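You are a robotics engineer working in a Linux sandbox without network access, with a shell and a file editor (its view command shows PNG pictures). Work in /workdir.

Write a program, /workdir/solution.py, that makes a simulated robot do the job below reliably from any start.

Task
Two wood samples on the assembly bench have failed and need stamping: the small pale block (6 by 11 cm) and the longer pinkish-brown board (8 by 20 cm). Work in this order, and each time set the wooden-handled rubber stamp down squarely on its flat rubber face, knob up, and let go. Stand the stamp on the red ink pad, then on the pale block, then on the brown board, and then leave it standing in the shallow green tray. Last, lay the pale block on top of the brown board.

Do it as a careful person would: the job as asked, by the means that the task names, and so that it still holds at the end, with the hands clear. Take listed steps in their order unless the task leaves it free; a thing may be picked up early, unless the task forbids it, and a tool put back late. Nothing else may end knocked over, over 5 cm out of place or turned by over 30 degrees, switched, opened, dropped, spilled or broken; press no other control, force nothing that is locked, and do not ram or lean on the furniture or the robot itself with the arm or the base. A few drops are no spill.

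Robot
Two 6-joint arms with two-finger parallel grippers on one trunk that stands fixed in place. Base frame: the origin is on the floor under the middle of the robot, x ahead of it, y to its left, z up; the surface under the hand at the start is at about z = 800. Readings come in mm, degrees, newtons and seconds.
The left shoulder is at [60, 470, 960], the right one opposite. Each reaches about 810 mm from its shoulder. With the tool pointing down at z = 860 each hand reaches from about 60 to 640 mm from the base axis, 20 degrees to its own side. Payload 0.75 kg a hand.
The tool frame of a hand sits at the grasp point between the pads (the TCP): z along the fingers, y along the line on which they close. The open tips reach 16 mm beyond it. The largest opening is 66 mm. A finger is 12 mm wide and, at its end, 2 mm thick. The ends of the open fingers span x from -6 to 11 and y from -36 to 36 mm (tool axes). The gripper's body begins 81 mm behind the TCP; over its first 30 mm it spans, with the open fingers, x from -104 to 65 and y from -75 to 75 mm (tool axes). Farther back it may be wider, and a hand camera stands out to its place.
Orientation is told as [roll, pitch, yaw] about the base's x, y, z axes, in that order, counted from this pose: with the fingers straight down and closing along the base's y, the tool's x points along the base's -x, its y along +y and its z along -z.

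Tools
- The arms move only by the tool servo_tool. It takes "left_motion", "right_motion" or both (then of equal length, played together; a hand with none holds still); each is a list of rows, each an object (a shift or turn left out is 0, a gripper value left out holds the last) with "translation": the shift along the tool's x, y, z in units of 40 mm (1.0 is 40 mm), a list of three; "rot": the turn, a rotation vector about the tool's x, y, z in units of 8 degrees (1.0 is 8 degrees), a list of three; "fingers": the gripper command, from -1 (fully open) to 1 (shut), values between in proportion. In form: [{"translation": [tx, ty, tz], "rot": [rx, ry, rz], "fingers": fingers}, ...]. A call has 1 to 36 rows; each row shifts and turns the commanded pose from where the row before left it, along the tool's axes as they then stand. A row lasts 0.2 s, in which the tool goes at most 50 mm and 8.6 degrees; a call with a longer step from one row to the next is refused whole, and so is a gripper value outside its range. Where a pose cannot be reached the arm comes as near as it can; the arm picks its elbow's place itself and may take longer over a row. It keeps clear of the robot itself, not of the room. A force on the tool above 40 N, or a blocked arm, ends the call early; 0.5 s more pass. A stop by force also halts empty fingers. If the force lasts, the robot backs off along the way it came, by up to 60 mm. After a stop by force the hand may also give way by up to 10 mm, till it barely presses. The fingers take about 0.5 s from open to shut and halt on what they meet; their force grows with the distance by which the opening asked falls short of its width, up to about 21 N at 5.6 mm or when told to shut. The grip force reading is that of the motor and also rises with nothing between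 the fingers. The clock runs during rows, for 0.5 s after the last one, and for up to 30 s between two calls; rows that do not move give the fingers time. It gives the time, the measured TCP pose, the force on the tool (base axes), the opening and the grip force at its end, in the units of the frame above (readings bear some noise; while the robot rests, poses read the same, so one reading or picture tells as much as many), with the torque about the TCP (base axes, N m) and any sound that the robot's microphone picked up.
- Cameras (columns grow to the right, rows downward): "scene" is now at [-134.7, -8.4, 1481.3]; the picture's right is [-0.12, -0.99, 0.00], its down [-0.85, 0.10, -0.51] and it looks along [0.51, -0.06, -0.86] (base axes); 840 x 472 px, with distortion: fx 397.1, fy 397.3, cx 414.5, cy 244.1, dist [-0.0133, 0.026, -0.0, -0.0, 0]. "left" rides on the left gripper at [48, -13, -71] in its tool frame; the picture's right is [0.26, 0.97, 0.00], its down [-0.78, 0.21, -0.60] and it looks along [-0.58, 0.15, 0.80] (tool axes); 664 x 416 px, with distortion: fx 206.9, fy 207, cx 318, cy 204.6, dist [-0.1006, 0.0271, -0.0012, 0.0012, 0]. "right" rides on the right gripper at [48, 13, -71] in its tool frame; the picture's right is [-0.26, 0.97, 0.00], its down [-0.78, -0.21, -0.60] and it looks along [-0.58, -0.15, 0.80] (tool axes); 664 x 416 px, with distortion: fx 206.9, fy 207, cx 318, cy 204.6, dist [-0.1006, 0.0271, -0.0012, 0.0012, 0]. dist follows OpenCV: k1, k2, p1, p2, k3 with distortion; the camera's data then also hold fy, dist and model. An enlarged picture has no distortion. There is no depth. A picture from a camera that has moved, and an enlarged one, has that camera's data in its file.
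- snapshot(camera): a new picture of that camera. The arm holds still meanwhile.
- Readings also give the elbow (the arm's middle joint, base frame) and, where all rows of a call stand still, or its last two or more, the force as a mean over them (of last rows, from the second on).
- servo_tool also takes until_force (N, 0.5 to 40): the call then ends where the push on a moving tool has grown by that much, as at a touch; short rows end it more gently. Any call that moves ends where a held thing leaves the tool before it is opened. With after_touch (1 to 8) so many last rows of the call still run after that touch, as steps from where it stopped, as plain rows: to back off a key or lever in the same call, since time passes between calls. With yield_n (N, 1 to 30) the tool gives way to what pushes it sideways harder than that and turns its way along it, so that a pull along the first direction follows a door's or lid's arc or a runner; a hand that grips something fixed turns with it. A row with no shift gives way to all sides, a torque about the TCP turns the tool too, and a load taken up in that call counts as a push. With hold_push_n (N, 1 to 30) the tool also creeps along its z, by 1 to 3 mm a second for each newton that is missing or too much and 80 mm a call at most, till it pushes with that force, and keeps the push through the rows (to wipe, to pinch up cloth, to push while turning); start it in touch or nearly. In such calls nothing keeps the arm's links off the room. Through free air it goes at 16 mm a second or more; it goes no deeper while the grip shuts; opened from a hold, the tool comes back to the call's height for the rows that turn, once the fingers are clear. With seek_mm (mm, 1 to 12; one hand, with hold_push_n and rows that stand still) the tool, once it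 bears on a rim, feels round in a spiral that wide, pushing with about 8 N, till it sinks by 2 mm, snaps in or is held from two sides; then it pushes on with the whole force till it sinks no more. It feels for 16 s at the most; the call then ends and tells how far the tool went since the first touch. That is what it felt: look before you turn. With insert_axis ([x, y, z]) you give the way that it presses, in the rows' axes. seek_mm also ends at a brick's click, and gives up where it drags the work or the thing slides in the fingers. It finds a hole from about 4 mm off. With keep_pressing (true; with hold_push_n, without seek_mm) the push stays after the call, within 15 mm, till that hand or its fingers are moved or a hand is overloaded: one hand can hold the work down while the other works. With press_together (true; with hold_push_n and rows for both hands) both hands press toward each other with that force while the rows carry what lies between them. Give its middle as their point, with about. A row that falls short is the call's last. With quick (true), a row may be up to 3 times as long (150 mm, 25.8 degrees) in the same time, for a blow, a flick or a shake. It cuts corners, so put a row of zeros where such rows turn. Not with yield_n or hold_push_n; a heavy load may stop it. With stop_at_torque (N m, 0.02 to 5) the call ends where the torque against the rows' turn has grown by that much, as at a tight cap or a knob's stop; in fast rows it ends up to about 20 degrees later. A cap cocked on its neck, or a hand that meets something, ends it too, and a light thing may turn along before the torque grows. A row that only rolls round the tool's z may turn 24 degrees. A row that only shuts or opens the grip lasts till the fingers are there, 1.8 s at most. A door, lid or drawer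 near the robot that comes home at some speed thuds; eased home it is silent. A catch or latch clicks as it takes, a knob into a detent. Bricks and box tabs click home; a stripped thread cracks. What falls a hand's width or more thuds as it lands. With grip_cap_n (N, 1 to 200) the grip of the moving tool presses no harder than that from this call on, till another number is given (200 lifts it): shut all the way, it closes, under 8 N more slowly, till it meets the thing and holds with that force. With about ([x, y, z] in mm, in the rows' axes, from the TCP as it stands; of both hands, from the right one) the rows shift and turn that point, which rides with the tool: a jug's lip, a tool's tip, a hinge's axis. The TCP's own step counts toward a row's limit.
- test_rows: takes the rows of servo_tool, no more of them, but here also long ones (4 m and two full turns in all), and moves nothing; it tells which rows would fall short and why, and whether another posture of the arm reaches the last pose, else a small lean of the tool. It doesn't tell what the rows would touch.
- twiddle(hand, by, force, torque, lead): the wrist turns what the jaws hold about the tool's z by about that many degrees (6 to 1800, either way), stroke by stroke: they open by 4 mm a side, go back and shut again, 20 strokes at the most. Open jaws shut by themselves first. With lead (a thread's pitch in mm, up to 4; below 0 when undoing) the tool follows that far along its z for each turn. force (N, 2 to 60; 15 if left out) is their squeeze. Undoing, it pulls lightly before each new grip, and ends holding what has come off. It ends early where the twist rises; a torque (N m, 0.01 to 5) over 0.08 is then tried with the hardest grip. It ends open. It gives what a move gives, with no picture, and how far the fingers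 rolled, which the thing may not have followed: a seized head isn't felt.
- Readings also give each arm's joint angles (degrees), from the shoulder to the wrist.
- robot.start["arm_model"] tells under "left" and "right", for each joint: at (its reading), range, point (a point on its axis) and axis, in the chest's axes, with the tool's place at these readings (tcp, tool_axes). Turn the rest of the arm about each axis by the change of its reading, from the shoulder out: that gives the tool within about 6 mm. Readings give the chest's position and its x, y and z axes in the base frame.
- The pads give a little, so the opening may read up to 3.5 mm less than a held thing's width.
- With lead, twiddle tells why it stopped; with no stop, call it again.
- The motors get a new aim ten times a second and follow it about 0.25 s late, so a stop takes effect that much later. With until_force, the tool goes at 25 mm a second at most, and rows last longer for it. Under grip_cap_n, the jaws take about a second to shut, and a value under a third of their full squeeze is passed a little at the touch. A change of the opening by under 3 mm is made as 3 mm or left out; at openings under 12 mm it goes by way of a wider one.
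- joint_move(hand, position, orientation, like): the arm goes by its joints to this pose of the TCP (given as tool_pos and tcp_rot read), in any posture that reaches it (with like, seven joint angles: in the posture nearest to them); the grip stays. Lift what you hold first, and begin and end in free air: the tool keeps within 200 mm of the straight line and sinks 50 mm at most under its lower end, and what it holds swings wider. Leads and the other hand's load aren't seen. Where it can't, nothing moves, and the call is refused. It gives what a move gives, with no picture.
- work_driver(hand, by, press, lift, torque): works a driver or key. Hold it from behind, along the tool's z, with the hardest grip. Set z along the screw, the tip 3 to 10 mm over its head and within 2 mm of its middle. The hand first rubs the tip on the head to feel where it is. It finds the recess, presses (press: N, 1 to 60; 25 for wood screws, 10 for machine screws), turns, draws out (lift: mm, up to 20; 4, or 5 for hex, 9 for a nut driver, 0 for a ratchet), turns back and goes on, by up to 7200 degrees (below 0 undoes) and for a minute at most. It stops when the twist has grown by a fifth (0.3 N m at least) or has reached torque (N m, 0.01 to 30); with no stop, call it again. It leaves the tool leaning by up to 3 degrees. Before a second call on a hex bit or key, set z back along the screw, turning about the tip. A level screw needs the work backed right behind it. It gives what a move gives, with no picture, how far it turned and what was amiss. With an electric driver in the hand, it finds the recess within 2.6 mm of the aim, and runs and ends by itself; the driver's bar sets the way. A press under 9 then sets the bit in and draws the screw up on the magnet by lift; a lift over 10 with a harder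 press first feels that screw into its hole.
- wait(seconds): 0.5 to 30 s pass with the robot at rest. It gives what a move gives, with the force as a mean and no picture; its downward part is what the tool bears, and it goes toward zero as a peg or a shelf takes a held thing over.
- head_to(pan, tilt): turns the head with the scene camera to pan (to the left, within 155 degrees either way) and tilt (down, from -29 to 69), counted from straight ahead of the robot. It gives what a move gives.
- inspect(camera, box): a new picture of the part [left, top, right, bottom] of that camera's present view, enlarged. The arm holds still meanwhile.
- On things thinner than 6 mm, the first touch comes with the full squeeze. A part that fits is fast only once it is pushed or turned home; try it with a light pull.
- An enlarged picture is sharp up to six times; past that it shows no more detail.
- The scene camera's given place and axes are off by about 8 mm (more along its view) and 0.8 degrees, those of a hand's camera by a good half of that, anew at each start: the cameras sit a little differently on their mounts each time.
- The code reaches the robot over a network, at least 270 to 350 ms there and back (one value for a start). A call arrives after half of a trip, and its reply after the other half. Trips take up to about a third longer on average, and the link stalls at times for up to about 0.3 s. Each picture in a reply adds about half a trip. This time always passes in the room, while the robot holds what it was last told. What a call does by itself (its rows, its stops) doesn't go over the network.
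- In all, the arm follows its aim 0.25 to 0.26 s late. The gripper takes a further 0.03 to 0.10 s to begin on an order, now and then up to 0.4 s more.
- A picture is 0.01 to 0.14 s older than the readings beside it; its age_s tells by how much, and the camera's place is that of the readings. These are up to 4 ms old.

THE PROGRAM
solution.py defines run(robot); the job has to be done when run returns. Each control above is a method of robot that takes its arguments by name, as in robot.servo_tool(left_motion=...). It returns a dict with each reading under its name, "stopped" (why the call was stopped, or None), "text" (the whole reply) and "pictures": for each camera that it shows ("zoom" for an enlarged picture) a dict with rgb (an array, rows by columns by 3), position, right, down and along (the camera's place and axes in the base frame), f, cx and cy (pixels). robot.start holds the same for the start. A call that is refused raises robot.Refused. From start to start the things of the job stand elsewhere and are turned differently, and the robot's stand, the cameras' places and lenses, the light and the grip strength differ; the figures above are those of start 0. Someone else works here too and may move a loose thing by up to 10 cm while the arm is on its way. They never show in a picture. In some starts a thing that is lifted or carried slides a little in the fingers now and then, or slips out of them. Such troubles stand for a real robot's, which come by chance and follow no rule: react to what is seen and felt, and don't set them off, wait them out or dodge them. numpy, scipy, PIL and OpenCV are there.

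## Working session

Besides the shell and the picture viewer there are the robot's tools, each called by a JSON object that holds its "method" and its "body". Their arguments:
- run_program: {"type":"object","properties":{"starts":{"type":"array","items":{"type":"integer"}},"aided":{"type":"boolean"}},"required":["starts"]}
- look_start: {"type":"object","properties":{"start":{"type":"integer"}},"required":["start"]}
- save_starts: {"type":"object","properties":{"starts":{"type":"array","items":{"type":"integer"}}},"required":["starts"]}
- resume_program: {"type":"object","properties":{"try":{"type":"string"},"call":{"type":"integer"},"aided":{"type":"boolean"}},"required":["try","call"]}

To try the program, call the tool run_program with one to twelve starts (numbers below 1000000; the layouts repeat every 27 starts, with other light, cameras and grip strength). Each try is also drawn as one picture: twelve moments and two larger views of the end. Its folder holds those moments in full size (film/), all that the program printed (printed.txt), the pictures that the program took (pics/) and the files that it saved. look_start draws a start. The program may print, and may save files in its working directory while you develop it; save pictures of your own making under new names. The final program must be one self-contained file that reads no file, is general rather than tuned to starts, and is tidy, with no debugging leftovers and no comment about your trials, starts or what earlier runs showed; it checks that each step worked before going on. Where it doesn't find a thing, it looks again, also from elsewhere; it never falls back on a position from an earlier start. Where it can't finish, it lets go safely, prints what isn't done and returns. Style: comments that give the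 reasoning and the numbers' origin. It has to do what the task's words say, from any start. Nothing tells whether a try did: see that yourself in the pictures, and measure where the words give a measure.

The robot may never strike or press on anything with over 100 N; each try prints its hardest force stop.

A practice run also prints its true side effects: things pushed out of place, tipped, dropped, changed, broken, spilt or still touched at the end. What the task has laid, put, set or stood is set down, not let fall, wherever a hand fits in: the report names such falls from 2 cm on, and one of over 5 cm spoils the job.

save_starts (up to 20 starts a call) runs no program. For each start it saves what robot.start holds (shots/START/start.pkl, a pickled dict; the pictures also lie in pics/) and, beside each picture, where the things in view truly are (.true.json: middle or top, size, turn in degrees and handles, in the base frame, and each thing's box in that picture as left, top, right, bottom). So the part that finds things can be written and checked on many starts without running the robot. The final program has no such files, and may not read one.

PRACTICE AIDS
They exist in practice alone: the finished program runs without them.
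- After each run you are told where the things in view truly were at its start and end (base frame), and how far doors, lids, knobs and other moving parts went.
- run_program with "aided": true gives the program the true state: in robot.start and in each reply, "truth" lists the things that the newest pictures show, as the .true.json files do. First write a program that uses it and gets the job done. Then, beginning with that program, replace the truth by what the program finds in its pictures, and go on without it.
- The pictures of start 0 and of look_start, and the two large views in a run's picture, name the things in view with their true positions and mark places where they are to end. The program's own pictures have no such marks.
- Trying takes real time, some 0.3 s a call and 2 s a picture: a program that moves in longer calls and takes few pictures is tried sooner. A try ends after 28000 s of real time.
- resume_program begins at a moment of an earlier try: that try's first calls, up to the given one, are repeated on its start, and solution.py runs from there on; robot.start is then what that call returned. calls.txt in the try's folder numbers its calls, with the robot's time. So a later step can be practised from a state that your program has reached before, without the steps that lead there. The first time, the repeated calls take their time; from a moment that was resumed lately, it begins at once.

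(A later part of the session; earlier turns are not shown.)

```bash
cd /workdir; ls; wc -l src/*; grep -vE '^ +(move|lower|look)' runs/017_start2008/log.txt | cut -c1-260 | tail -80; ls runs/017_start2008
```

```text
__pycache__
build.sh
dev
ed.py
mont.py
pics
runs
shots
solution.py
src
start0
tab.py
tab2.py
   80 src/a_geometry.py
  113 src/b_shapes.py
  133 src/c_views.py
  122 src/d_bench.py
  126 src/e_search.py
   66 src/f_kinematics.py
  194 src/g_hand.py
  135 src/h_planning.py
  191 src/i_bench.py
  323 src/j_job.py
 1483 total
  dump 5
  grasp miss [-0.1  0.4  1.3]
  width 29.5
  held stamp [-0.1  0.3  0.6  1.2  0.1 -0.1] 0.92 0.86 29.5
  check ink pad [-0.3 -0.6 -0.  -0.  -0.   0.4] 0.91 0.75
  dump 6
  held stamp [-0.7 -0.4 -0.1 -0.7  0.8 -0.2] 0.87 0.82 29.5
  held stamp [-0.2  0.1  0.1  0.1  0.2 -0.3] 0.85 0.77 29.5
  place miss [ 0.4 -0.5 -8.2 -0.3 -0.5  0.3]
  gap 0.987453696043417 [ 0.3  1.  -1.   0.7 -0.4 -0.5]
  check ink pad [-0.4 -0.5 -0.  -0.  -0.   0.4] 0.97 0.70
  dump 7
survey stamp (610.3 106.4 814.0 yaw -39.0 tilt 0.0) 0.90 1.00
survey pale block (582.3 103.6 821.9 yaw -38.1 tilt 3.3) 0.80 0.86
survey brown board (327.4 61.2 800.0 yaw 91.1 tilt 0.0) 0.99 1.00
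survey ink pad (581.2 110.1 800.0 yaw 138.2 tilt 0.0) 0.76 0.51
survey green tray (614.3 -110.1 800.0 yaw 173.7 tilt 0.0) 0.95 1.00
  dump 8
survey ink pad (563.8 127.6 800.0 yaw 56.1 tilt 0.0) 0.63 0.51
  dump 9
survey ink pad (609.3 107.5 800.0 yaw 139.6 tilt 0.0) 0.00 0.00
  dump 10
survey ink pad (609.4 108.4 800.0 yaw 139.7 tilt 0.0) 0.92 1.00
  dump 11
room ink pad 12.327447466928014
survey stamp (579.7 102.3 839.9 yaw 137.9 tilt 0.0) 0.73 1.00
survey pale block (584.6 103.9 819.8 yaw -38.2 tilt 3.3) 0.80 0.84
survey brown board (327.4 61.2 800.0 yaw 91.1 tilt 0.0) 0.99 1.00
survey ink pad (580.9 109.5 800.0 yaw 139.2 tilt 0.0) 0.75 0.51
survey green tray (614.3 -110.1 800.0 yaw 173.7 tilt 0.0) 0.95 1.00
  dump 12
room None 9.361210204634354
TROUBLE no hand can bring the stamp to the pale block
survey stamp (582.3 102.5 837.8 yaw 137.2 tilt 0.0) 0.78 1.00
survey pale block (607.3 108.1 800.0 yaw 140.2 tilt 0.0) 0.76 0.85
survey brown board (327.4 61.2 800.0 yaw 91.1 tilt 0.0) 0.99 1.00
survey ink pad (609.0 107.2 800.0 yaw 139.7 tilt 0.0) 0.96 1.00
survey green tray (614.3 -110.1 800.0 yaw 173.7 tilt 0.0) 0.95 1.00
  dump 13
survey pale block (377.5 310.5 799.4 yaw 177.1 tilt 0.2) 0.95 0.72
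  dump 14
room None -inf
plan stamp pale block left 2.4 (582.4 102.5 901.8 yaw 152.2 tilt 145.0) (377.2 310.2 881.4 yaw 12.2 tilt 145.2)
  sight stamp [ -5.7   8.1 -23.6  -0.2   0.1   2.6] 0.46 0.85
  dump 15
survey stamp (608.7 106.2 815.2 yaw 139.8 tilt 0.7) 0.89 0.94
TROUBLE the stamp isn't where it was
survey stamp (610.3 106.4 814.0 yaw 140.9 tilt 0.0) 0.88 1.00
survey pale block (585.0 104.0 819.4 yaw -38.2 tilt 3.3) 0.80 0.85
survey brown board (327.4 61.2 800.0 yaw 91.1 tilt 0.0) 0.99 1.00
survey ink pad (588.1 103.7 800.0 yaw 138.9 tilt 0.0) 0.92 0.32
survey green tray (614.3 -110.1 800.0 yaw 173.7 tilt 0.0) 0.95 1.00
  dump 16
room None -inf
TROUBLE no hand can bring the stamp to the pale block
survey stamp (582.5 102.7 837.4 yaw 137.7 tilt 0.0) 0.75 1.00
survey pale block (595.0 110.6 812.3 yaw -33.5 tilt 12.1) 0.77 0.89
survey brown board (327.4 61.2 800.0 yaw 91.1 tilt 0.0) 0.99 1.00
survey ink pad (587.0 106.4 800.0 yaw 140.0 tilt 0.0) 0.92 0.51
survey green tray (614.3 -110.1 800.0 yaw 173.7 tilt 0.0) 0.95 1.00
  dump 17
room None -inf
TROUBLE no hand can bring the stamp to the pale block
survey stamp (591.3 103.8 830.3 yaw 139.7 tilt 0.0) 0.90 1.00
survey pale block (595.1 110.6 812.3 yaw -33.5 tilt 12.1) 0.85 1.00
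survey brown board (327.4 61.2 800.0 yaw 91.1 tilt 0.0) 0.99 1.00
survey ink pad (587.1 106.4 800.0 yaw 140.0 tilt 0.0) 0.92 1.00
survey green tray (614.3 -110.1 800.0 yaw 173.7 tilt 0.0) 0.95 1.00
  dump 18
room None -inf
TROUBLE no hand can bring the stamp to the pale block
survey stamp (591.8 103.8 830.3 yaw 140.9 tilt 0.0) 0.89 1.00
survey pale block (595.0 110.6 812.3 yaw -33.5 tilt 12.1) 0.86 1.00
survey brown board (327.4 61.2 800.0 yaw 91.1 tilt 0.0) 1.00 1.00
survey ink pad (587.0 106.4 800.0 yaw 140.0 tilt 0.0) 0.93 1.00
survey green tray (614.3 -110.1 800.0 yaw 173.7 tilt 0.0) 0.95 1.00
  dump 19
room None -inf
TROUBLE no hand can bring the stamp to the pale block
undone [('stamp', 'pale block'), ('stamp', 'brown board'), ('stamp', 'green tray'), ('pale block', 'brown board')]
calls.txt
d01.jpg
d02.jpg
d03.jpg
d04.jpg
d05.jpg
d06.jpg
d07.jpg
d08.jpg
d09.jpg
d10.jpg
d11.jpg
d12.jpg
d13.jpg
d14.jpg
d15.jpg
d16.jpg
d17.jpg
d18.jpg
d19.jpg
film
film.png
log.txt
pics
printed.txt
replies.txt
solution.py
```

```bash
cd /workdir; cat src/a_geometry.py src/b_shapes.py src/c_views.py src/d_bench.py src/e_search.py
```

```text
import itertools
from collections import namedtuple
from contextlib import suppress

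import cv2
import numpy as np
from scipy.optimize import least_squares
from scipy.spatial.transform import Rotation

# ---------------------------------------------------------------------------
# Poses: 4 x 4 matrices or stacks of them, in mm and degrees
# ---------------------------------------------------------------------------

BENCH_Z = 800.0
UP = np.array([0.0, 0.0, 1.0])
DOWN = np.diag([-1.0, 1.0, -1.0])  # the tool's axes at roll = pitch = yaw = 0


def pose(position=(0, 0, 0), axes=np.eye(3)):
    matrix = np.zeros(np.shape(position)[:-1] + (4, 4))
    matrix[..., :3, :3], matrix[..., :3, 3], matrix[..., 3, 3] = axes, position, 1
    return matrix


def turn(vector):
    return Rotation.from_rotvec(vector, degrees=True).as_matrix()


def turn_vector(axes):
    return Rotation.from_matrix(axes).as_rotvec(degrees=True)


def upright(x, y, z, yaw):
    return pose((x, y, z), turn((0, 0, yaw)))


def inverse(matrix):
    return np.linalg.inv(matrix)


def apply(matrix, points):
    return np.asarray(points) @ matrix[:3, :3].T + matrix[:3, 3]


def nudged(matrix, step):
    """The pose shifted by step[:3] and turned about its own origin by step[3:], in base axes."""
    step = np.append(step, np.zeros(6 - len(step)))
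    return pose(matrix[..., :3, 3] + step[:3], turn(step[3:]) @ matrix[..., :3, :3])


def step_between(start, end):
    """The step that `nudged` needs to get from start to end."""
    return np.append(end[:3, 3] - start[:3, 3], turn_vector(end[:3, :3] @ start[:3, :3].T))


def line(start, end, millimetres, degrees):
    """Evenly spaced poses after the start and up to the end, no farther apart than told."""
    step = step_between(start, end)
    count = int(max(norm(step[:3]) / millimetres, norm(step[3:]) / degrees)) + 1
    return [nudged(start, step * k / count) for k in range(1, count + 1)]


def yaw_of(matrix):
    return np.degrees(np.arctan2(matrix[1, 0], matrix[0, 0]))


def levelled(matrix):
    return upright(*matrix[:3, 3], yaw_of(matrix))


def tilt_of(matrix):
    return np.degrees(np.arccos(np.clip(matrix[2, 2], -1, 1)))


def norm(vectors):
    return np.linalg.norm(vectors, axis=-1)


def unit(vectors):
    return vectors / (norm(vectors)[..., None] + 1e-9)

# ---------------------------------------------------------------------------
# Shapes: unions of convex parts, with the origin in the middle of the underside
# ---------------------------------------------------------------------------

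def rectangle(length, width, z):
    return np.array([(i * length / 2, j * width / 2, z) for i in (-1, 1) for j in (-1, 1)])


def slab(length, width, low, high, bevel):
    """Corners of a box with bevelled edges."""
    cut = 2 * bevel
    return np.vstack([rectangle(length - cut, width - cut, z) for z in (low, high)]
                     + [rectangle(length - a, width - b, z) for a, b in ((cut, 0), (0, cut))
                        for z in (low + bevel, high - bevel)])


def turned_part(profile):
    """Corners of a part turned on a lathe; the profile lists (height, radius)."""
    angles = np.radians(np.arange(0, 360, 15))
    return np.array([(r * np.cos(a), r * np.sin(a), z) for z, r in profile for a in angles])


def grid(length, width, z, count=5):
    return np.array([(x * length, y * width, z) for x in np.linspace(-0.5, 0.5, count)
                     for y in np.linspace(-0.5, 0.5, count)])


class Shape:
    def __init__(self, name, parts, size, tint, least_merit, face=None, face_share=0, swatch=None, boxes=None):
        self.name, self.parts, self.corners = name, parts, np.vstack(parts)
        self.size = np.array(size)  # length and width of its standing room or its foot, and its height
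        self.tint = np.array(tint)  # least and most of log(red / green), log(green / blue), less the bench's
        self.least_merit = least_merit  # between that of a true fit and that of a chance one
        self.face, self.face_share = face, face_share  # a flat face, and how much its rim counts beside the outline
        self.swatch = grid(0.7 * size[0], 0.7 * size[1], size[2]) if swatch is None else swatch  # shows the tint
        self.boxes = boxes or [(part.min(0), part.max(0)) for part in parts]  # what a hand must keep out of

    def __str__(self):
        return self.name


# The sizes are the task's where it gives them; the rest, and the tints, are measured from pictures.
WAIST = 34.5  # the height at which the stamp's neck runs into its knob without an edge
STAMP = Shape("stamp",
              [turned_part([(69.3, 13.2), (77.5, 0.1)]),  # the knob's cap
               turned_part([(WAIST, 7.2), (53, 14.5), (60, 15.8), (65, 15.2), (69.3, 13.2)]),  # the knob
               turned_part([(15.5, 8.7), (WAIST, 7.2)]),  # the neck
               rectangle(59.4, 27.7, 15.5),  # the top of the foot
               np.vstack([slab(61.5, 29.2, 2.5, 15.5, 1.5), rectangle(59.5, 27, 0)])],  # the foot
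              size=(62, 30, 78), tint=((0.03, 0.05), (0.6, 0.9)), least_merit=0.62,
              swatch=np.outer(np.linspace(18, 58, 9), UP))
# The tin's outline is black on black beside its lid, so the pad is known by the rim of its felt.
PAD = Shape("ink pad", [slab(108.5, 70, 0, 16.8, 1)],
            size=(96, 58, 14), tint=((0.25, -0.6), (2.5, 0.5)), least_merit=0.6,
            face=rectangle(99, 62, 14), face_share=1)
BLOCK = Shape("pale block", [slab(110, 60, 0, 18, 1)],
              size=(110, 60, 18), tint=((-0.12, -0.1), (0.15, 0.28)), least_merit=0.72,
              face=rectangle(109, 59, 17.5), face_share=1 / 3)
BOARD = Shape("brown board", [slab(200, 80, 0, 30, 1)],
              size=(200, 80, 30), tint=((0.0, -0.06), (0.35, 0.28)), least_merit=0.72,
              face=rectangle(199, 79, 29.5), face_share=1 / 3)
TRAY = Shape("green tray", [np.vstack([slab(179.5, 117.5, 22, 29.5, 1.5), rectangle(168, 108.5, 0)])],
             size=(154, 94, 4), tint=((-1.5, -0.2), (-0.15, 0.8)), least_merit=0.6,
             face=rectangle(160, 102.5, 28.5), face_share=1 / 3, swatch=grid(90, 40, 12),
             boxes=[((-90, -59, 0), (-79, 59, 31)), ((79, -59, 0), (90, 59, 31)),
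                    ((-90, -59, 0), (90, -49, 31)), ((-90, 49, 0), (90, 59, 31))])
SHAPES = (TRAY, PAD, BOARD, BLOCK, STAMP)  # each can stand only on those before it
SAMPLES, CARRIED = (BOARD, BLOCK), (BLOCK, STAMP)


def bodies(things):
    """The convex parts of all things of a {shape: pose} dictionary, in the base frame."""
    return [apply(place, part) for shape, place in things.items() for part in shape.parts]


def flatten(points, eye, towards):
    """The points as a pinhole camera at the eye, aimed at `towards`, would picture them."""
    along = unit(towards - eye)
    across = unit(np.cross(along, (0.6, 0.8, 0.01)))
    local = (points - eye) @ np.array([across, np.cross(along, across), along]).T
    return np.float32(1000 * local[:, :2] / np.maximum(local[:, 2:], 1e-3))


def rim(corners, eye, count):
    """Evenly spread points on the outline of a convex part, and the outline's direction there."""
    flat = flatten(corners, eye, eye + unit(corners - eye).mean(0))
    order = cv2.convexHull(flat, returnPoints=False).ravel()
    order = np.append(order, order[0])
    walked = np.append(0, np.cumsum(norm(np.diff(unit(corners[order] - eye), axis=0))))
    stations = (np.arange(count) + 0.5) / count * walked[-1]
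    points = np.stack([np.interp(stations, walked, corners[order, k]) for k in range(3)], -1)
    return points, unit(np.diff(corners[order], axis=0))[np.searchsorted(walked, stations) - 1]


def outline(shape, eye, count):
    """Points and directions of the edges that show from the eye, all in the shape's frame."""
    middle = shape.corners.mean(0)
    hulls = [cv2.convexHull(flatten(part, eye, middle)) for part in shape.parts]
    lengths = np.array([cv2.arcLength(hull, True) for hull in hulls])
    counts = np.int32(count * (1 - shape.face_share) * lengths / lengths.sum())
    found = [rim(shape.face, eye, int(count * shape.face_share))] if shape.face_share else []
    # The parts are stacked along z, so each can be hidden only by those nearer the eye's own height.
    depths = [abs(part[:, 2].mean() - eye[2]) for part in shape.parts]
    for index in np.flatnonzero(counts):
        points, directions = rim(shape.parts[index], eye, counts[index])
        free = np.array([all(cv2.pointPolygonTest(hull, tuple(map(float, spot)), True) < -1
                             for hull, depth in zip(hulls, depths) if depth < depths[index])
                         for spot in flatten(points, eye, middle)])
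        free &= ~np.isclose(points[:, 2], WAIST)
        found.append((points[free], directions[free]))
    return [np.vstack(column) for column in zip(*found)]


# ---------------------------------------------------------------------------
# Pictures, and fitting shapes to their edges
# ---------------------------------------------------------------------------

def blur(image, sigma):
    return cv2.GaussianBlur(image, (0, 0), sigma)


def square(side):
    return np.ones((side, side), np.uint8)


def sample(image, pixels):
    """The image's values at any array of pixels; 0 outside."""
    count, channels = pixels.size // 2, image.shape[2:]
    table = np.resize(np.float32(pixels), (count // 256 + 1, 256, 2))  # remap wants a table
    values = cv2.remap(image, table, None, cv2.INTER_LINEAR)
    return values.reshape(-1, *channels)[:count].reshape(pixels.shape[:-1] + channels)


class View:
    """A picture with its lens, the camera's pose and a mask of the pixels that are of use."""

    def __init__(self, picture):
        self.rgb = np.ascontiguousarray(picture["rgb"])
        axes = np.array([picture["right"], picture["down"], picture["along"]]).T
        self.pose = pose(picture["position"], Rotation.from_matrix(axes).as_matrix())
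        self.focal = np.array([picture["f"], picture.get("fy", picture["f"])])
        self.centre = np.array([picture["cx"], picture["cy"]])
        self.distortion = picture.get("dist", np.zeros(5))
        self.clear = np.zeros(self.rgb.shape[:2], np.uint8)
        self.clear[4:-4, 4:-4] = 1
        # Wood on wood differs more in hue than in lightness, so hue counts double.
        self.lab = cv2.cvtColor(np.float32(self.rgb) / 255, cv2.COLOR_RGB2Lab) * np.float32([1, 2, 2])

    @property
    def eye(self):
        return self.pose[:3, 3]

    def project(self, points):
        """Pixels of points in the base frame; what lies behind the camera lands far outside."""
        local = (points - self.eye) @ self.pose[:3, :3]
        depth = np.maximum(local[..., 2], 0.2 * np.hypot(local[..., 0], local[..., 1]) + 1e-6)
        x, y = local[..., 0] / depth, local[..., 1] / depth
        if np.any(self.distortion):
            k1, k2, p1, p2, k3 = self.distortion
            r2 = np.minimum(x * x + y * y, 9)
            gain = 1 + r2 * (k1 + r2 * (k2 + r2 * k3))
            x, y = (x * gain + 2 * p1 * x * y + p2 * (r2 + 2 * x * x),
                    y * gain + 2 * p2 * x * y + p1 * (r2 + 2 * y * y))
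        return np.stack([x, y], -1) * self.focal + self.centre

    def without(self, parts, margin=4):
        """The mask of useful pixels, less what these convex parts cover."""
        mask = self.clear.copy()
        for part in parts:
            polygon = [np.int32(self.project(rim(part, self.eye, 120)[0]))]
            cv2.fillPoly(mask, polygon, 0)
            cv2.polylines(mask, polygon, True, 0, 2 * margin)
        return mask

    def normals(self, points, directions):
        tangent = unit(self.project(points + 0.1 * directions) - self.project(points))
        return tangent[:, ::-1] * (1, -1)

    def runs_across(self, pixels, normals):
        """Whether the edges at these pixels are within 30 degrees of square to the normals."""
        def change(way, beside):
            return norm(sum(sample(self.lab, pixels + 1.5 * way + k * beside)
                            - sample(self.lab, pixels - 1.5 * way + k * beside) for k in (-1, 0, 1)))

        tangents = normals[:, ::-1] * (1, -1)
        return change(tangents, normals) < np.tan(np.radians(30)) * change(normals, tangents)

    def edges_near(self, pixels, normals, reach):
        """Offset along each normal of the strongest edge within reach, and its strength."""
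        offsets = np.arange(-reach - 3, reach + 3.25, 0.5)
        line = pixels[:, None] + offsets[:, None] * normals[:, None]
        tangents = (normals[:, ::-1] * (1, -1))[:, None]
        profile = sum(sample(self.lab, line + k * tangents) for k in (-2, -1, 0, 1, 2)) / 5
        profile = cv2.GaussianBlur(profile, (9, 1), 1.5)
        slope = norm(profile[:, 2:] - profile[:, :-2])[:, 4:-4]
        offsets = offsets[5:-5]
        inner = slope[:, 1:-1]
        peaks = inner * (inner >= slope[:, :-2]) * (inner >= slope[:, 2:])
        # Of two like edges the nearer is meant; the root keeps a bold stray one from winning.
        best = np.argmax(np.sqrt(peaks) * np.exp(-0.5 * (offsets[1:-1] / reach) ** 2), axis=1)
        rows = np.arange(len(pixels))
        before, peak, after = slope[rows, best], slope[rows, best + 1], slope[rows, best + 2]
        fraction = 0.5 * (before - after) / np.minimum(before - 2 * peak + after, -1e-6)
        return offsets[best + 1] + 0.5 * np.clip(fraction, -1, 1), peaks[rows, best]


# support: share of the visible outline that lies on an edge; seen: share that is in view.
Fit = namedtuple("Fit", "pose support seen")
EDGE_STRENGTH = 1.5  # Lab units a pixel: above the cameras' grain and most of the wood's figure


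def fit_edges(view, edges, guess, spread, reaches, mask=None):
    """Moves a pose till the edges, given by edges(eye), lie on those of the picture.

    spread is how far each of the six components may plausibly differ from the guess;
    reaches are the pixel distances within which edges are sought, round after round.
    """
    mask = view.clear if mask is None else mask
    stiffness = np.diag(1 / np.square(np.maximum(spread, 1e-3)))
    current = guess
    for reach in reaches:
        points, directions = edges(apply(inverse(current), view.eye))
        pixels = view.project(apply(current, points))
        shown = sample(mask, pixels) > 0
        if shown.sum() < 12:
            return Fit(guess, 0.0, 0.0)
        points, pixels = points[shown], pixels[shown]
        normals = view.normals(apply(current, points), directions[shown] @ current[:3, :3].T)
        offsets, strengths = view.edges_near(pixels, normals, reach)
        slopes = np.stack([np.sum((view.project(apply(nudged(current, 0.01 * axis), points)) - pixels)
                                  * normals, -1) / 0.01 for axis in np.eye(6)], -1)
        strayed, step = step_between(guess, current), np.zeros(6)
        for width in np.geomspace(reach, max(0.7, reach / 4), 6):
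            misses = offsets - slopes @ step
            # Neighbouring points share their errors, so about 40 of them count as independent.
            weights = (np.minimum(strengths / (2 * EDGE_STRENGTH), 1) / (1 + (misses / width) ** 2) ** 2
                       * 40 / len(shown) / max(0.5, reach / 4) ** 2)
            step = np.linalg.solve((slopes.T * weights) @ slopes + stiffness,
                                   (slopes.T * weights) @ offsets - stiffness @ strayed)
        current = nudged(current, step)
    # The shapes are right to about 1.3 mm, and an edge is found to about 1.5 pixels.
    tolerance = np.clip(1.3 * view.focal[0] / norm(apply(current, points) - view.eye), 1.5, 2.3)
    agrees = ((np.abs(offsets - slopes @ step) < tolerance) & (strengths > EDGE_STRENGTH)
              & view.runs_across(pixels + offsets[:, None] * normals, normals))
    return Fit(current, agrees.mean(), shown.mean())

# ---------------------------------------------------------------------------
# The bench's grain as a map: it tells where a camera truly is
# ---------------------------------------------------------------------------

MAP_CORNER = np.array([130, -620])  # the map has a pixel a millimetre, rows along x
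MAP_SIZE = np.array([700, 1300])


def bench_points(low, high, step=1):
    x, y = np.meshgrid(*[np.arange(a, b, step, dtype=np.float32) for a, b in zip(low, high)], indexing="ij")
    return np.stack([x, y, np.full_like(x, BENCH_Z)], -1)


def on_bench(eye, rays):
    return (eye + rays * (BENCH_Z - eye[2]) / rays[:, 2:])[:, :2]


def log_colour(rgb):
    """Logs of brightness, red over green and green over blue: light and cast only add to these."""
    red, green, blue = np.moveaxis(np.log(np.float32(rgb) + 8), -1, 0)
    return np.stack([green, red - green, green - blue], -1)


def grain_of(view, mask, low, high):
    """The fine figure of the bare bench from above, and where there is any."""
    pixels = view.project(bench_points(low, high))
    colour = log_colour(sample(view.rgb, pixels))
    bare = sample(np.float32(mask), pixels) > 0.99
    if not bare.any():
        return np.float32(bare), bare
    # What is far darker or of another hue is clutter, which stands above the plane.
    lit = bare & (colour[..., 0] > np.percentile(colour[bare][::7, 0], 90) - 0.8)
    usual = np.median(colour[lit][::7], axis=0)
    bare = lit & (np.abs(blur(colour, 1.5) - usual)[..., 1:].max(-1) < 0.17)
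    bare = cv2.erode(np.uint8(bare), square(5)) > 0
    fine, broad = (blur(colour[..., 0] * bare, sigma) / (blur(np.float32(bare), sigma) + 1e-4) for sigma in (1.2, 6))
    # Clipping at about 3 % contrast lets the faint grain count as much as the bold stains.
    return np.tanh((fine - broad) / 0.03) * bare, bare


class BenchMap:
    def __init__(self, view, mask):
        self.grain, self.bare = grain_of(view, mask, MAP_CORNER, MAP_CORNER + MAP_SIZE)

    def match(self, view, mask, radius, half):
        """Finds patches of the view in the map.

        Returns the rays to them in the camera's axes, their places in the map and, for each,
        a 2 x 2 weight: a patch of straight grain fixes its place only across the grain.
        """
        span = 3 * (view.eye[2] - BENCH_Z)  # farther off, the bench is seen too flat
        low = np.int32(np.maximum(view.eye[:2] - span, MAP_CORNER))
        high = np.int32(np.minimum(view.eye[:2] + span, MAP_CORNER + MAP_SIZE))
        grain, bare = grain_of(view, mask, low, high)
        filled = cv2.blur(np.float32(bare), (2 * half + 1,) * 2, borderType=cv2.BORDER_CONSTANT)
        filled[:half] = filled[-half:] = filled[:, :half] = filled[:, -half:] = 0
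        cells = np.argwhere(filled[::8, ::8] > 0.6) * 8
        distance = norm(cells + low - view.eye[:2])
        cells, distance = cells[distance < span], distance[distance < span]
        if len(cells) > 300:  # favour near patches, which the picture shows best
            chance = np.hypot(distance, span / 3) ** -3
            cells = cells[np.random.default_rng(0).choice(len(cells), 300, False, chance / chance.sum())]
        margin = half + radius
        padded = np.pad(self.grain, margin)
        seen, mapped, weights = [], [], []
        for i, j in cells:
            a, b = (i, j) + low - MAP_CORNER
            score = cv2.matchTemplate(padded[a:a + 2 * margin + 1, b:b + 2 * margin + 1],
                                      grain[i - half:i + half + 1, j - half:j + half + 1], cv2.TM_CCORR_NORMED)
            _, peak, _, (column, row) = cv2.minMaxLoc(score)
            if peak < 0.4 or not (0 < row < 2 * radius and 0 < column < 2 * radius):
                continue
            s = score[row - 1:row + 2, column - 1:column + 2]
            mixed = (s[0, 2] + s[2, 0] - s[0, 0] - s[2, 2]) / 4
            sharpness = np.array([[2 * peak - s[0, 1] - s[2, 1], mixed], [mixed, 2 * peak - s[1, 0] - s[1, 2]]])
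            if np.linalg.det(sharpness) < 1e-5:
                continue
            fraction = np.linalg.solve(sharpness, [(s[2, 1] - s[0, 1]) / 2, (s[1, 2] - s[1, 0]) / 2])
            seen.append((*(low + (i, j)), BENCH_Z))
            mapped.append((*(low + (i + row - radius, j + column - radius) + fraction), BENCH_Z))
            weights.append(np.linalg.cholesky(sharpness / (1.05 - peak)).T * 3)
        rays = (np.reshape(seen, (-1, 3)) - view.eye) @ view.pose[:3, :3]
        return rays, np.reshape(mapped, (-1, 3)), np.reshape(weights, (-1, 2, 2))

    def locate(self, view, mask, guess, spread):
        """Corrects the view's pose to agree with the map; False, with the pose guessed, if it can't.

        Where little bare bench shows, the pose stays within about the spread of the guess.
        """
        for radius, half in ((45, 20), (10, 16), (4, 14)):
            rays, mapped, weights = self.match(view, mask, radius, half)
            if len(rays) < 12:
                break
            if radius == 45:
                # The wide search brings many false matches: keep those that agree within 0.7 degrees.
                found, _, _, agreeing = cv2.solvePnPRansac(
                    mapped, rays[:, :2] / rays[:, 2:], np.eye(3), None, iterationsCount=500,
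                    reprojectionError=0.012, flags=cv2.SOLVEPNP_AP3P)
                if not found:
                    break
                rays, mapped, weights = (column[agreeing.ravel()] for column in (rays, mapped, weights))

            def misses(step):
                camera = nudged(guess, step)
                gaps = on_bench(camera[:3, 3], rays @ camera[:3, :3].T) - mapped[:, :2]
                return np.einsum("nij,nj->ni", weights, gaps)

            def residuals(step):
                # A stray match counts for little, and every patch overlaps about 16 others.
                gaps = misses(step)
                return np.append(gaps / np.hypot(1, norm(gaps) / (radius / 2))[:, None] / np.sqrt(16), step / spread)

            step = least_squares(residuals, step_between(guess, view.pose)).x
            view.pose = nudged(guess, step)
        else:
            agreeing = norm(misses(step)) < 1.5
            if agreeing.sum() >= 20 and agreeing.mean() > 0.4:
                return True
        view.pose = guess
        return False



# ---------------------------------------------------------------------------
# Searching a picture for a shape
# ---------------------------------------------------------------------------

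WORK_AREA = np.array([(190, -520), (760, 560)])  # all of the bench that the hands can reach
DIRECTIONS = 12
SURE = 0.8  # chance fits stay below this merit


class Finder:
    """Finds and judges shapes in the part of a view that a mask leaves."""

    def __init__(self, view, mask):
        self.view, self.mask = view, mask
        self.smooth = blur(view.rgb, 1.5)
        lightness = view.lab[..., 0]
        # A thing's side and its shadow merge where both are under a third as light as the bench.
        self.lit = mask & (cv2.dilate(lightness, square(9)) > 20)
        # Wood's figure changes the lightness by less than 10; so do shadows, but right beside a thing.
        self.edgy = cv2.erode(mask, square(25)) & (cv2.morphologyEx(lightness, cv2.MORPH_GRADIENT, square(5)) > 10)
        # Colours are judged against the bench's, which rids them of light and cast.
        pixels = view.project(bench_points(*WORK_AREA, 5))
        colours = log_colour(sample(self.smooth, pixels)[sample(mask, pixels) > 0])
        self.bench_colour = np.median(colours[colours[:, 0] > np.percentile(colours[:, 0], 90) - 0.6], axis=0)

    def has_tint(self, shape, points):
        """Whether each point has about the shape's colour or is hidden."""
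        pixels = self.view.project(points)
        tints = (log_colour(sample(self.smooth, pixels)) - self.bench_colour)[:, 1:]
        return np.all((shape.tint[0] < tints) & (tints < shape.tint[1]), -1) | (sample(self.mask, pixels) == 0)

    def fit(self, shape, guess, spread, slack):
        """Fits a shape whose outline lies within about slack mm of the guess."""
        pixels = slack * self.view.focal[0] / norm(guess[:3, 3] - self.view.eye)
        reaches = np.round(np.geomspace(max(pixels, 3), 3, 5))
        found = fit_edges(self.view, lambda eye: outline(shape, eye, 240), guess, spread, reaches, self.lit)
        coloured = self.has_tint(shape, apply(found.pose, shape.swatch)).mean()
        support = found.support * min(1, 0.4 + coloured)
        if shape in SAMPLES:  # a row of rods may have a sample's outline, but not its plain face
            face = grid(*0.8 * shape.size[:2], shape.size[2], 12)
            support -= sample(self.edgy, self.view.project(apply(found.pose, face))).mean()
        return found._replace(support=support)

    def refine(self, shape, guess, spread, slack):
        """A fit, tried again from each side: twin edges, 4 to 8 mm apart, can trap it."""
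        best = self.fit(shape, guess, spread, slack)
        for hop in (4, 8, 4):
            if best.support > 0.9:
                break
            other = max((self.fit(shape, nudged(best.pose, turn((0, 0, yaw_of(best.pose) + way)) @ (hop, 0, 0)),
                                  spread, 3) for way in range(0, 360, 90)), key=merit)
            if merit(other) > merit(best) + 0.03:  # less is a matter of chance
                best = other
        return best

    def edge_maps(self, scale):
        """For each of several directions, how near a pixel is to an edge across it (0 to 1)."""
        small = blur(cv2.resize(self.view.lab, None, fx=scale, fy=scale, interpolation=cv2.INTER_AREA), 0.8)
        dx, dy = (cv2.Sobel(small, cv2.CV_32F, *order, scale=1 / 8) for order in ((1, 0), (0, 1)))
        angles = np.arange(DIRECTIONS) * np.pi / DIRECTIONS
        slopes = np.float32([norm(dx * np.cos(angle) + dy * np.sin(angle)) for angle in angles])
        across = np.clip((slopes - 1.5 * np.roll(slopes, DIRECTIONS // 2, 0)) / (2 * EDGE_STRENGTH), 0, 1)
        maps = np.array([cv2.dilate(layer, square(5)) for layer in across])
        # What can't be seen speaks neither for a place nor against it.
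        maps[:, cv2.resize(self.mask, small.shape[1::-1], interpolation=cv2.INTER_NEAREST) == 0] = 0.3
        return np.pad(maps, ((0, 0), (1, 1), (1, 1)), constant_values=0.3)

    def search(self, shape, spots, rest, spread):
        """The best fit of a shape that rests at one of these spots, turned any way about the vertical.

        rest is its pose relative to the spot, before that turn.
        """
        view = self.view
        middles = spots + apply(rest, shape.swatch).mean(0)
        spots = spots[self.has_tint(shape, middles) & (sample(view.clear, view.project(middles)) > 0)]
        if not len(spots):
            return Fit(rest, 0.0, 0.0)
        distance = np.median(norm(spots - view.eye))
        scale = min(1.0, distance / view.focal[0] / 1.3)  # 1.3 mm a pixel: edges count within 3 mm
        maps = self.edge_maps(scale)
        last = np.array(maps.shape[:0:-1]) - 1
        # Upright, every shape looks the same after half a turn. A step moves its ends by 5 mm.
        extent = norm(apply(rest, shape.corners)[:, :2]).max()
        yaws = np.arange(0, 180 if tilt_of(rest) < 1 else 360, np.degrees(5 / extent))
        # Spots close together show the same edges, so they share one outline.
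        _, groups = np.unique(np.floor(spots[:, :2] / (0.25 * distance)), axis=0, return_inverse=True)
        trials = []
        for group, yaw in itertools.product(range(groups.max() + 1), yaws):
            members = spots[groups == group]
            middle = members.mean(0)
            placed = upright(*middle, yaw) @ rest
            points, directions = outline(shape, apply(inverse(placed), view.eye), 48)
            points = apply(placed, points)
            normals = view.normals(points, directions @ placed[:3, :3].T)
            layers = np.int32(np.round(np.arctan2(*normals.T[::-1]) * DIRECTIONS / np.pi)) % DIRECTIONS
            pixels = view.project(points + (members - middle)[:, None])
            columns, rows = np.moveaxis(np.int32(np.clip((pixels + 0.5) * scale + 1, 0, last)), -1, 0)
            scores = maps[layers, rows, columns].mean(1)
            trials.append((scores.max(), upright(*members[scores.argmax()], yaw) @ rest))
        picked = []
        for _, trial in sorted(trials, key=lambda pair: -pair[0]):
            steps = [step_between(other, trial) for other in picked]
            if all(norm(step[:3]) > 8 or norm(step[3:]) > 15 for step in steps):
                picked.append(trial)
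            if len(picked) == 12:
                break
        best = max((self.fit(shape, trial, spread, 4) for trial in picked), key=merit)
        return self.refine(shape, best.pose, spread, 2)


def merit(fit):
    return fit.support * np.sqrt(fit.seen)


def likeliest(shape, usual, unusual):
    """The usual fit if it is sure, else the best of all.

    The unusual ones are freer to follow chance edges, so they have 0.1 taken off, and they
    may not reach into the bench by more than twice the error of a height.
    """
    if merit(usual) >= SURE:
        return usual
    return max([usual] + [fit._replace(support=fit.support - 0.1) for fit in unusual
                          if apply(fit.pose, shape.corners)[:, 2].min() > BENCH_Z - 10], key=merit)
```

```bash
cd /workdir; grep -vE '^ +(move|lower|look)' runs/017_start2008/log.txt | cut -c1-260 | head -40
```

```text
mount left [ 0.2 -1.8  3.7  0.  -0.   0.1] 1.0
mount right [-2.8  0.7  1.4 -0.1  0.   0.1] 1.0
survey stamp (437.8 144.2 794.5 yaw 59.2 tilt 0.5) 0.95 1.00
survey pale block (537.6 -411.3 813.8 yaw 85.7 tilt 27.2) 0.46 1.00
survey brown board (326.1 68.3 803.0 yaw 91.0 tilt 1.2) 0.99 1.00
survey ink pad (613.3 115.6 798.5 yaw 139.6 tilt 0.2) 0.97 1.00
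survey green tray (611.6 -102.5 802.2 yaw 173.7 tilt 0.4) 0.94 1.00
  dump 1
level 2 [ 0.   0.  -1.2 -0.6 -0.   0. ] [np.float64(1.1602076750945116)]
survey stamp (431.4 135.3 800.0 yaw 58.9 tilt 0.0) 0.94 1.00
survey pale block (534.9 459.4 808.2 yaw 87.0 tilt 15.6) 0.44 1.00
survey brown board (327.4 61.2 800.0 yaw 91.1 tilt 0.0) 1.00 1.00
survey ink pad (609.3 107.5 800.0 yaw 139.6 tilt 0.0) 0.97 1.00
survey green tray (614.3 -110.1 800.0 yaw 173.7 tilt 0.0) 0.95 1.00
  dump 2
room None -inf
plan stamp ink pad left 3.4 (431.0 135.0 864.0 yaw -136.1 tilt 137.0) (609.0 107.9 878.0 yaw 124.6 tilt 137.0)
  sight stamp [ 0.1  0.4 -0.1 -0.2 -0.1 -1.1] 0.88 0.95
  dump 3
  sight stamp [-1.2 -0.   0.7  0.5  0.4  1.7] 0.92 0.93
  dump 4
  grasp miss [-1.1  0.8 -1.2]
  sight stamp [-0.2 -0.   0.  -0.   0.   0.1] 0.94 0.93
  dump 5
  grasp miss [-0.1  0.4  1.3]
  width 29.5
  held stamp [-0.1  0.3  0.6  1.2  0.1 -0.1] 0.92 0.86 29.5
  check ink pad [-0.3 -0.6 -0.  -0.  -0.   0.4] 0.91 0.75
  dump 6
  held stamp [-0.7 -0.4 -0.1 -0.7  0.8 -0.2] 0.87 0.82 29.5
  held stamp [-0.2  0.1  0.1  0.1  0.2 -0.3] 0.85 0.77 29.5
  place miss [ 0.4 -0.5 -8.2 -0.3 -0.5  0.3]
  gap 0.987453696043417 [ 0.3  1.  -1.   0.7 -0.4 -0.5]
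  check ink pad [-0.4 -0.5 -0.  -0.  -0.   0.4] 0.97 0.70
  dump 7
survey stamp (610.3 106.4 814.0 yaw -39.0 tilt 0.0) 0.90 1.00
survey pale block (582.3 103.6 821.9 yaw -38.1 tilt 3.3) 0.80 0.86
survey brown board (327.4 61.2 800.0 yaw 91.1 tilt 0.0) 0.99 1.00
survey ink pad (581.2 110.1 800.0 yaw 138.2 tilt 0.0) 0.76 0.51
survey green tray (614.3 -110.1 800.0 yaw 173.7 tilt 0.0) 0.95 1.00
```

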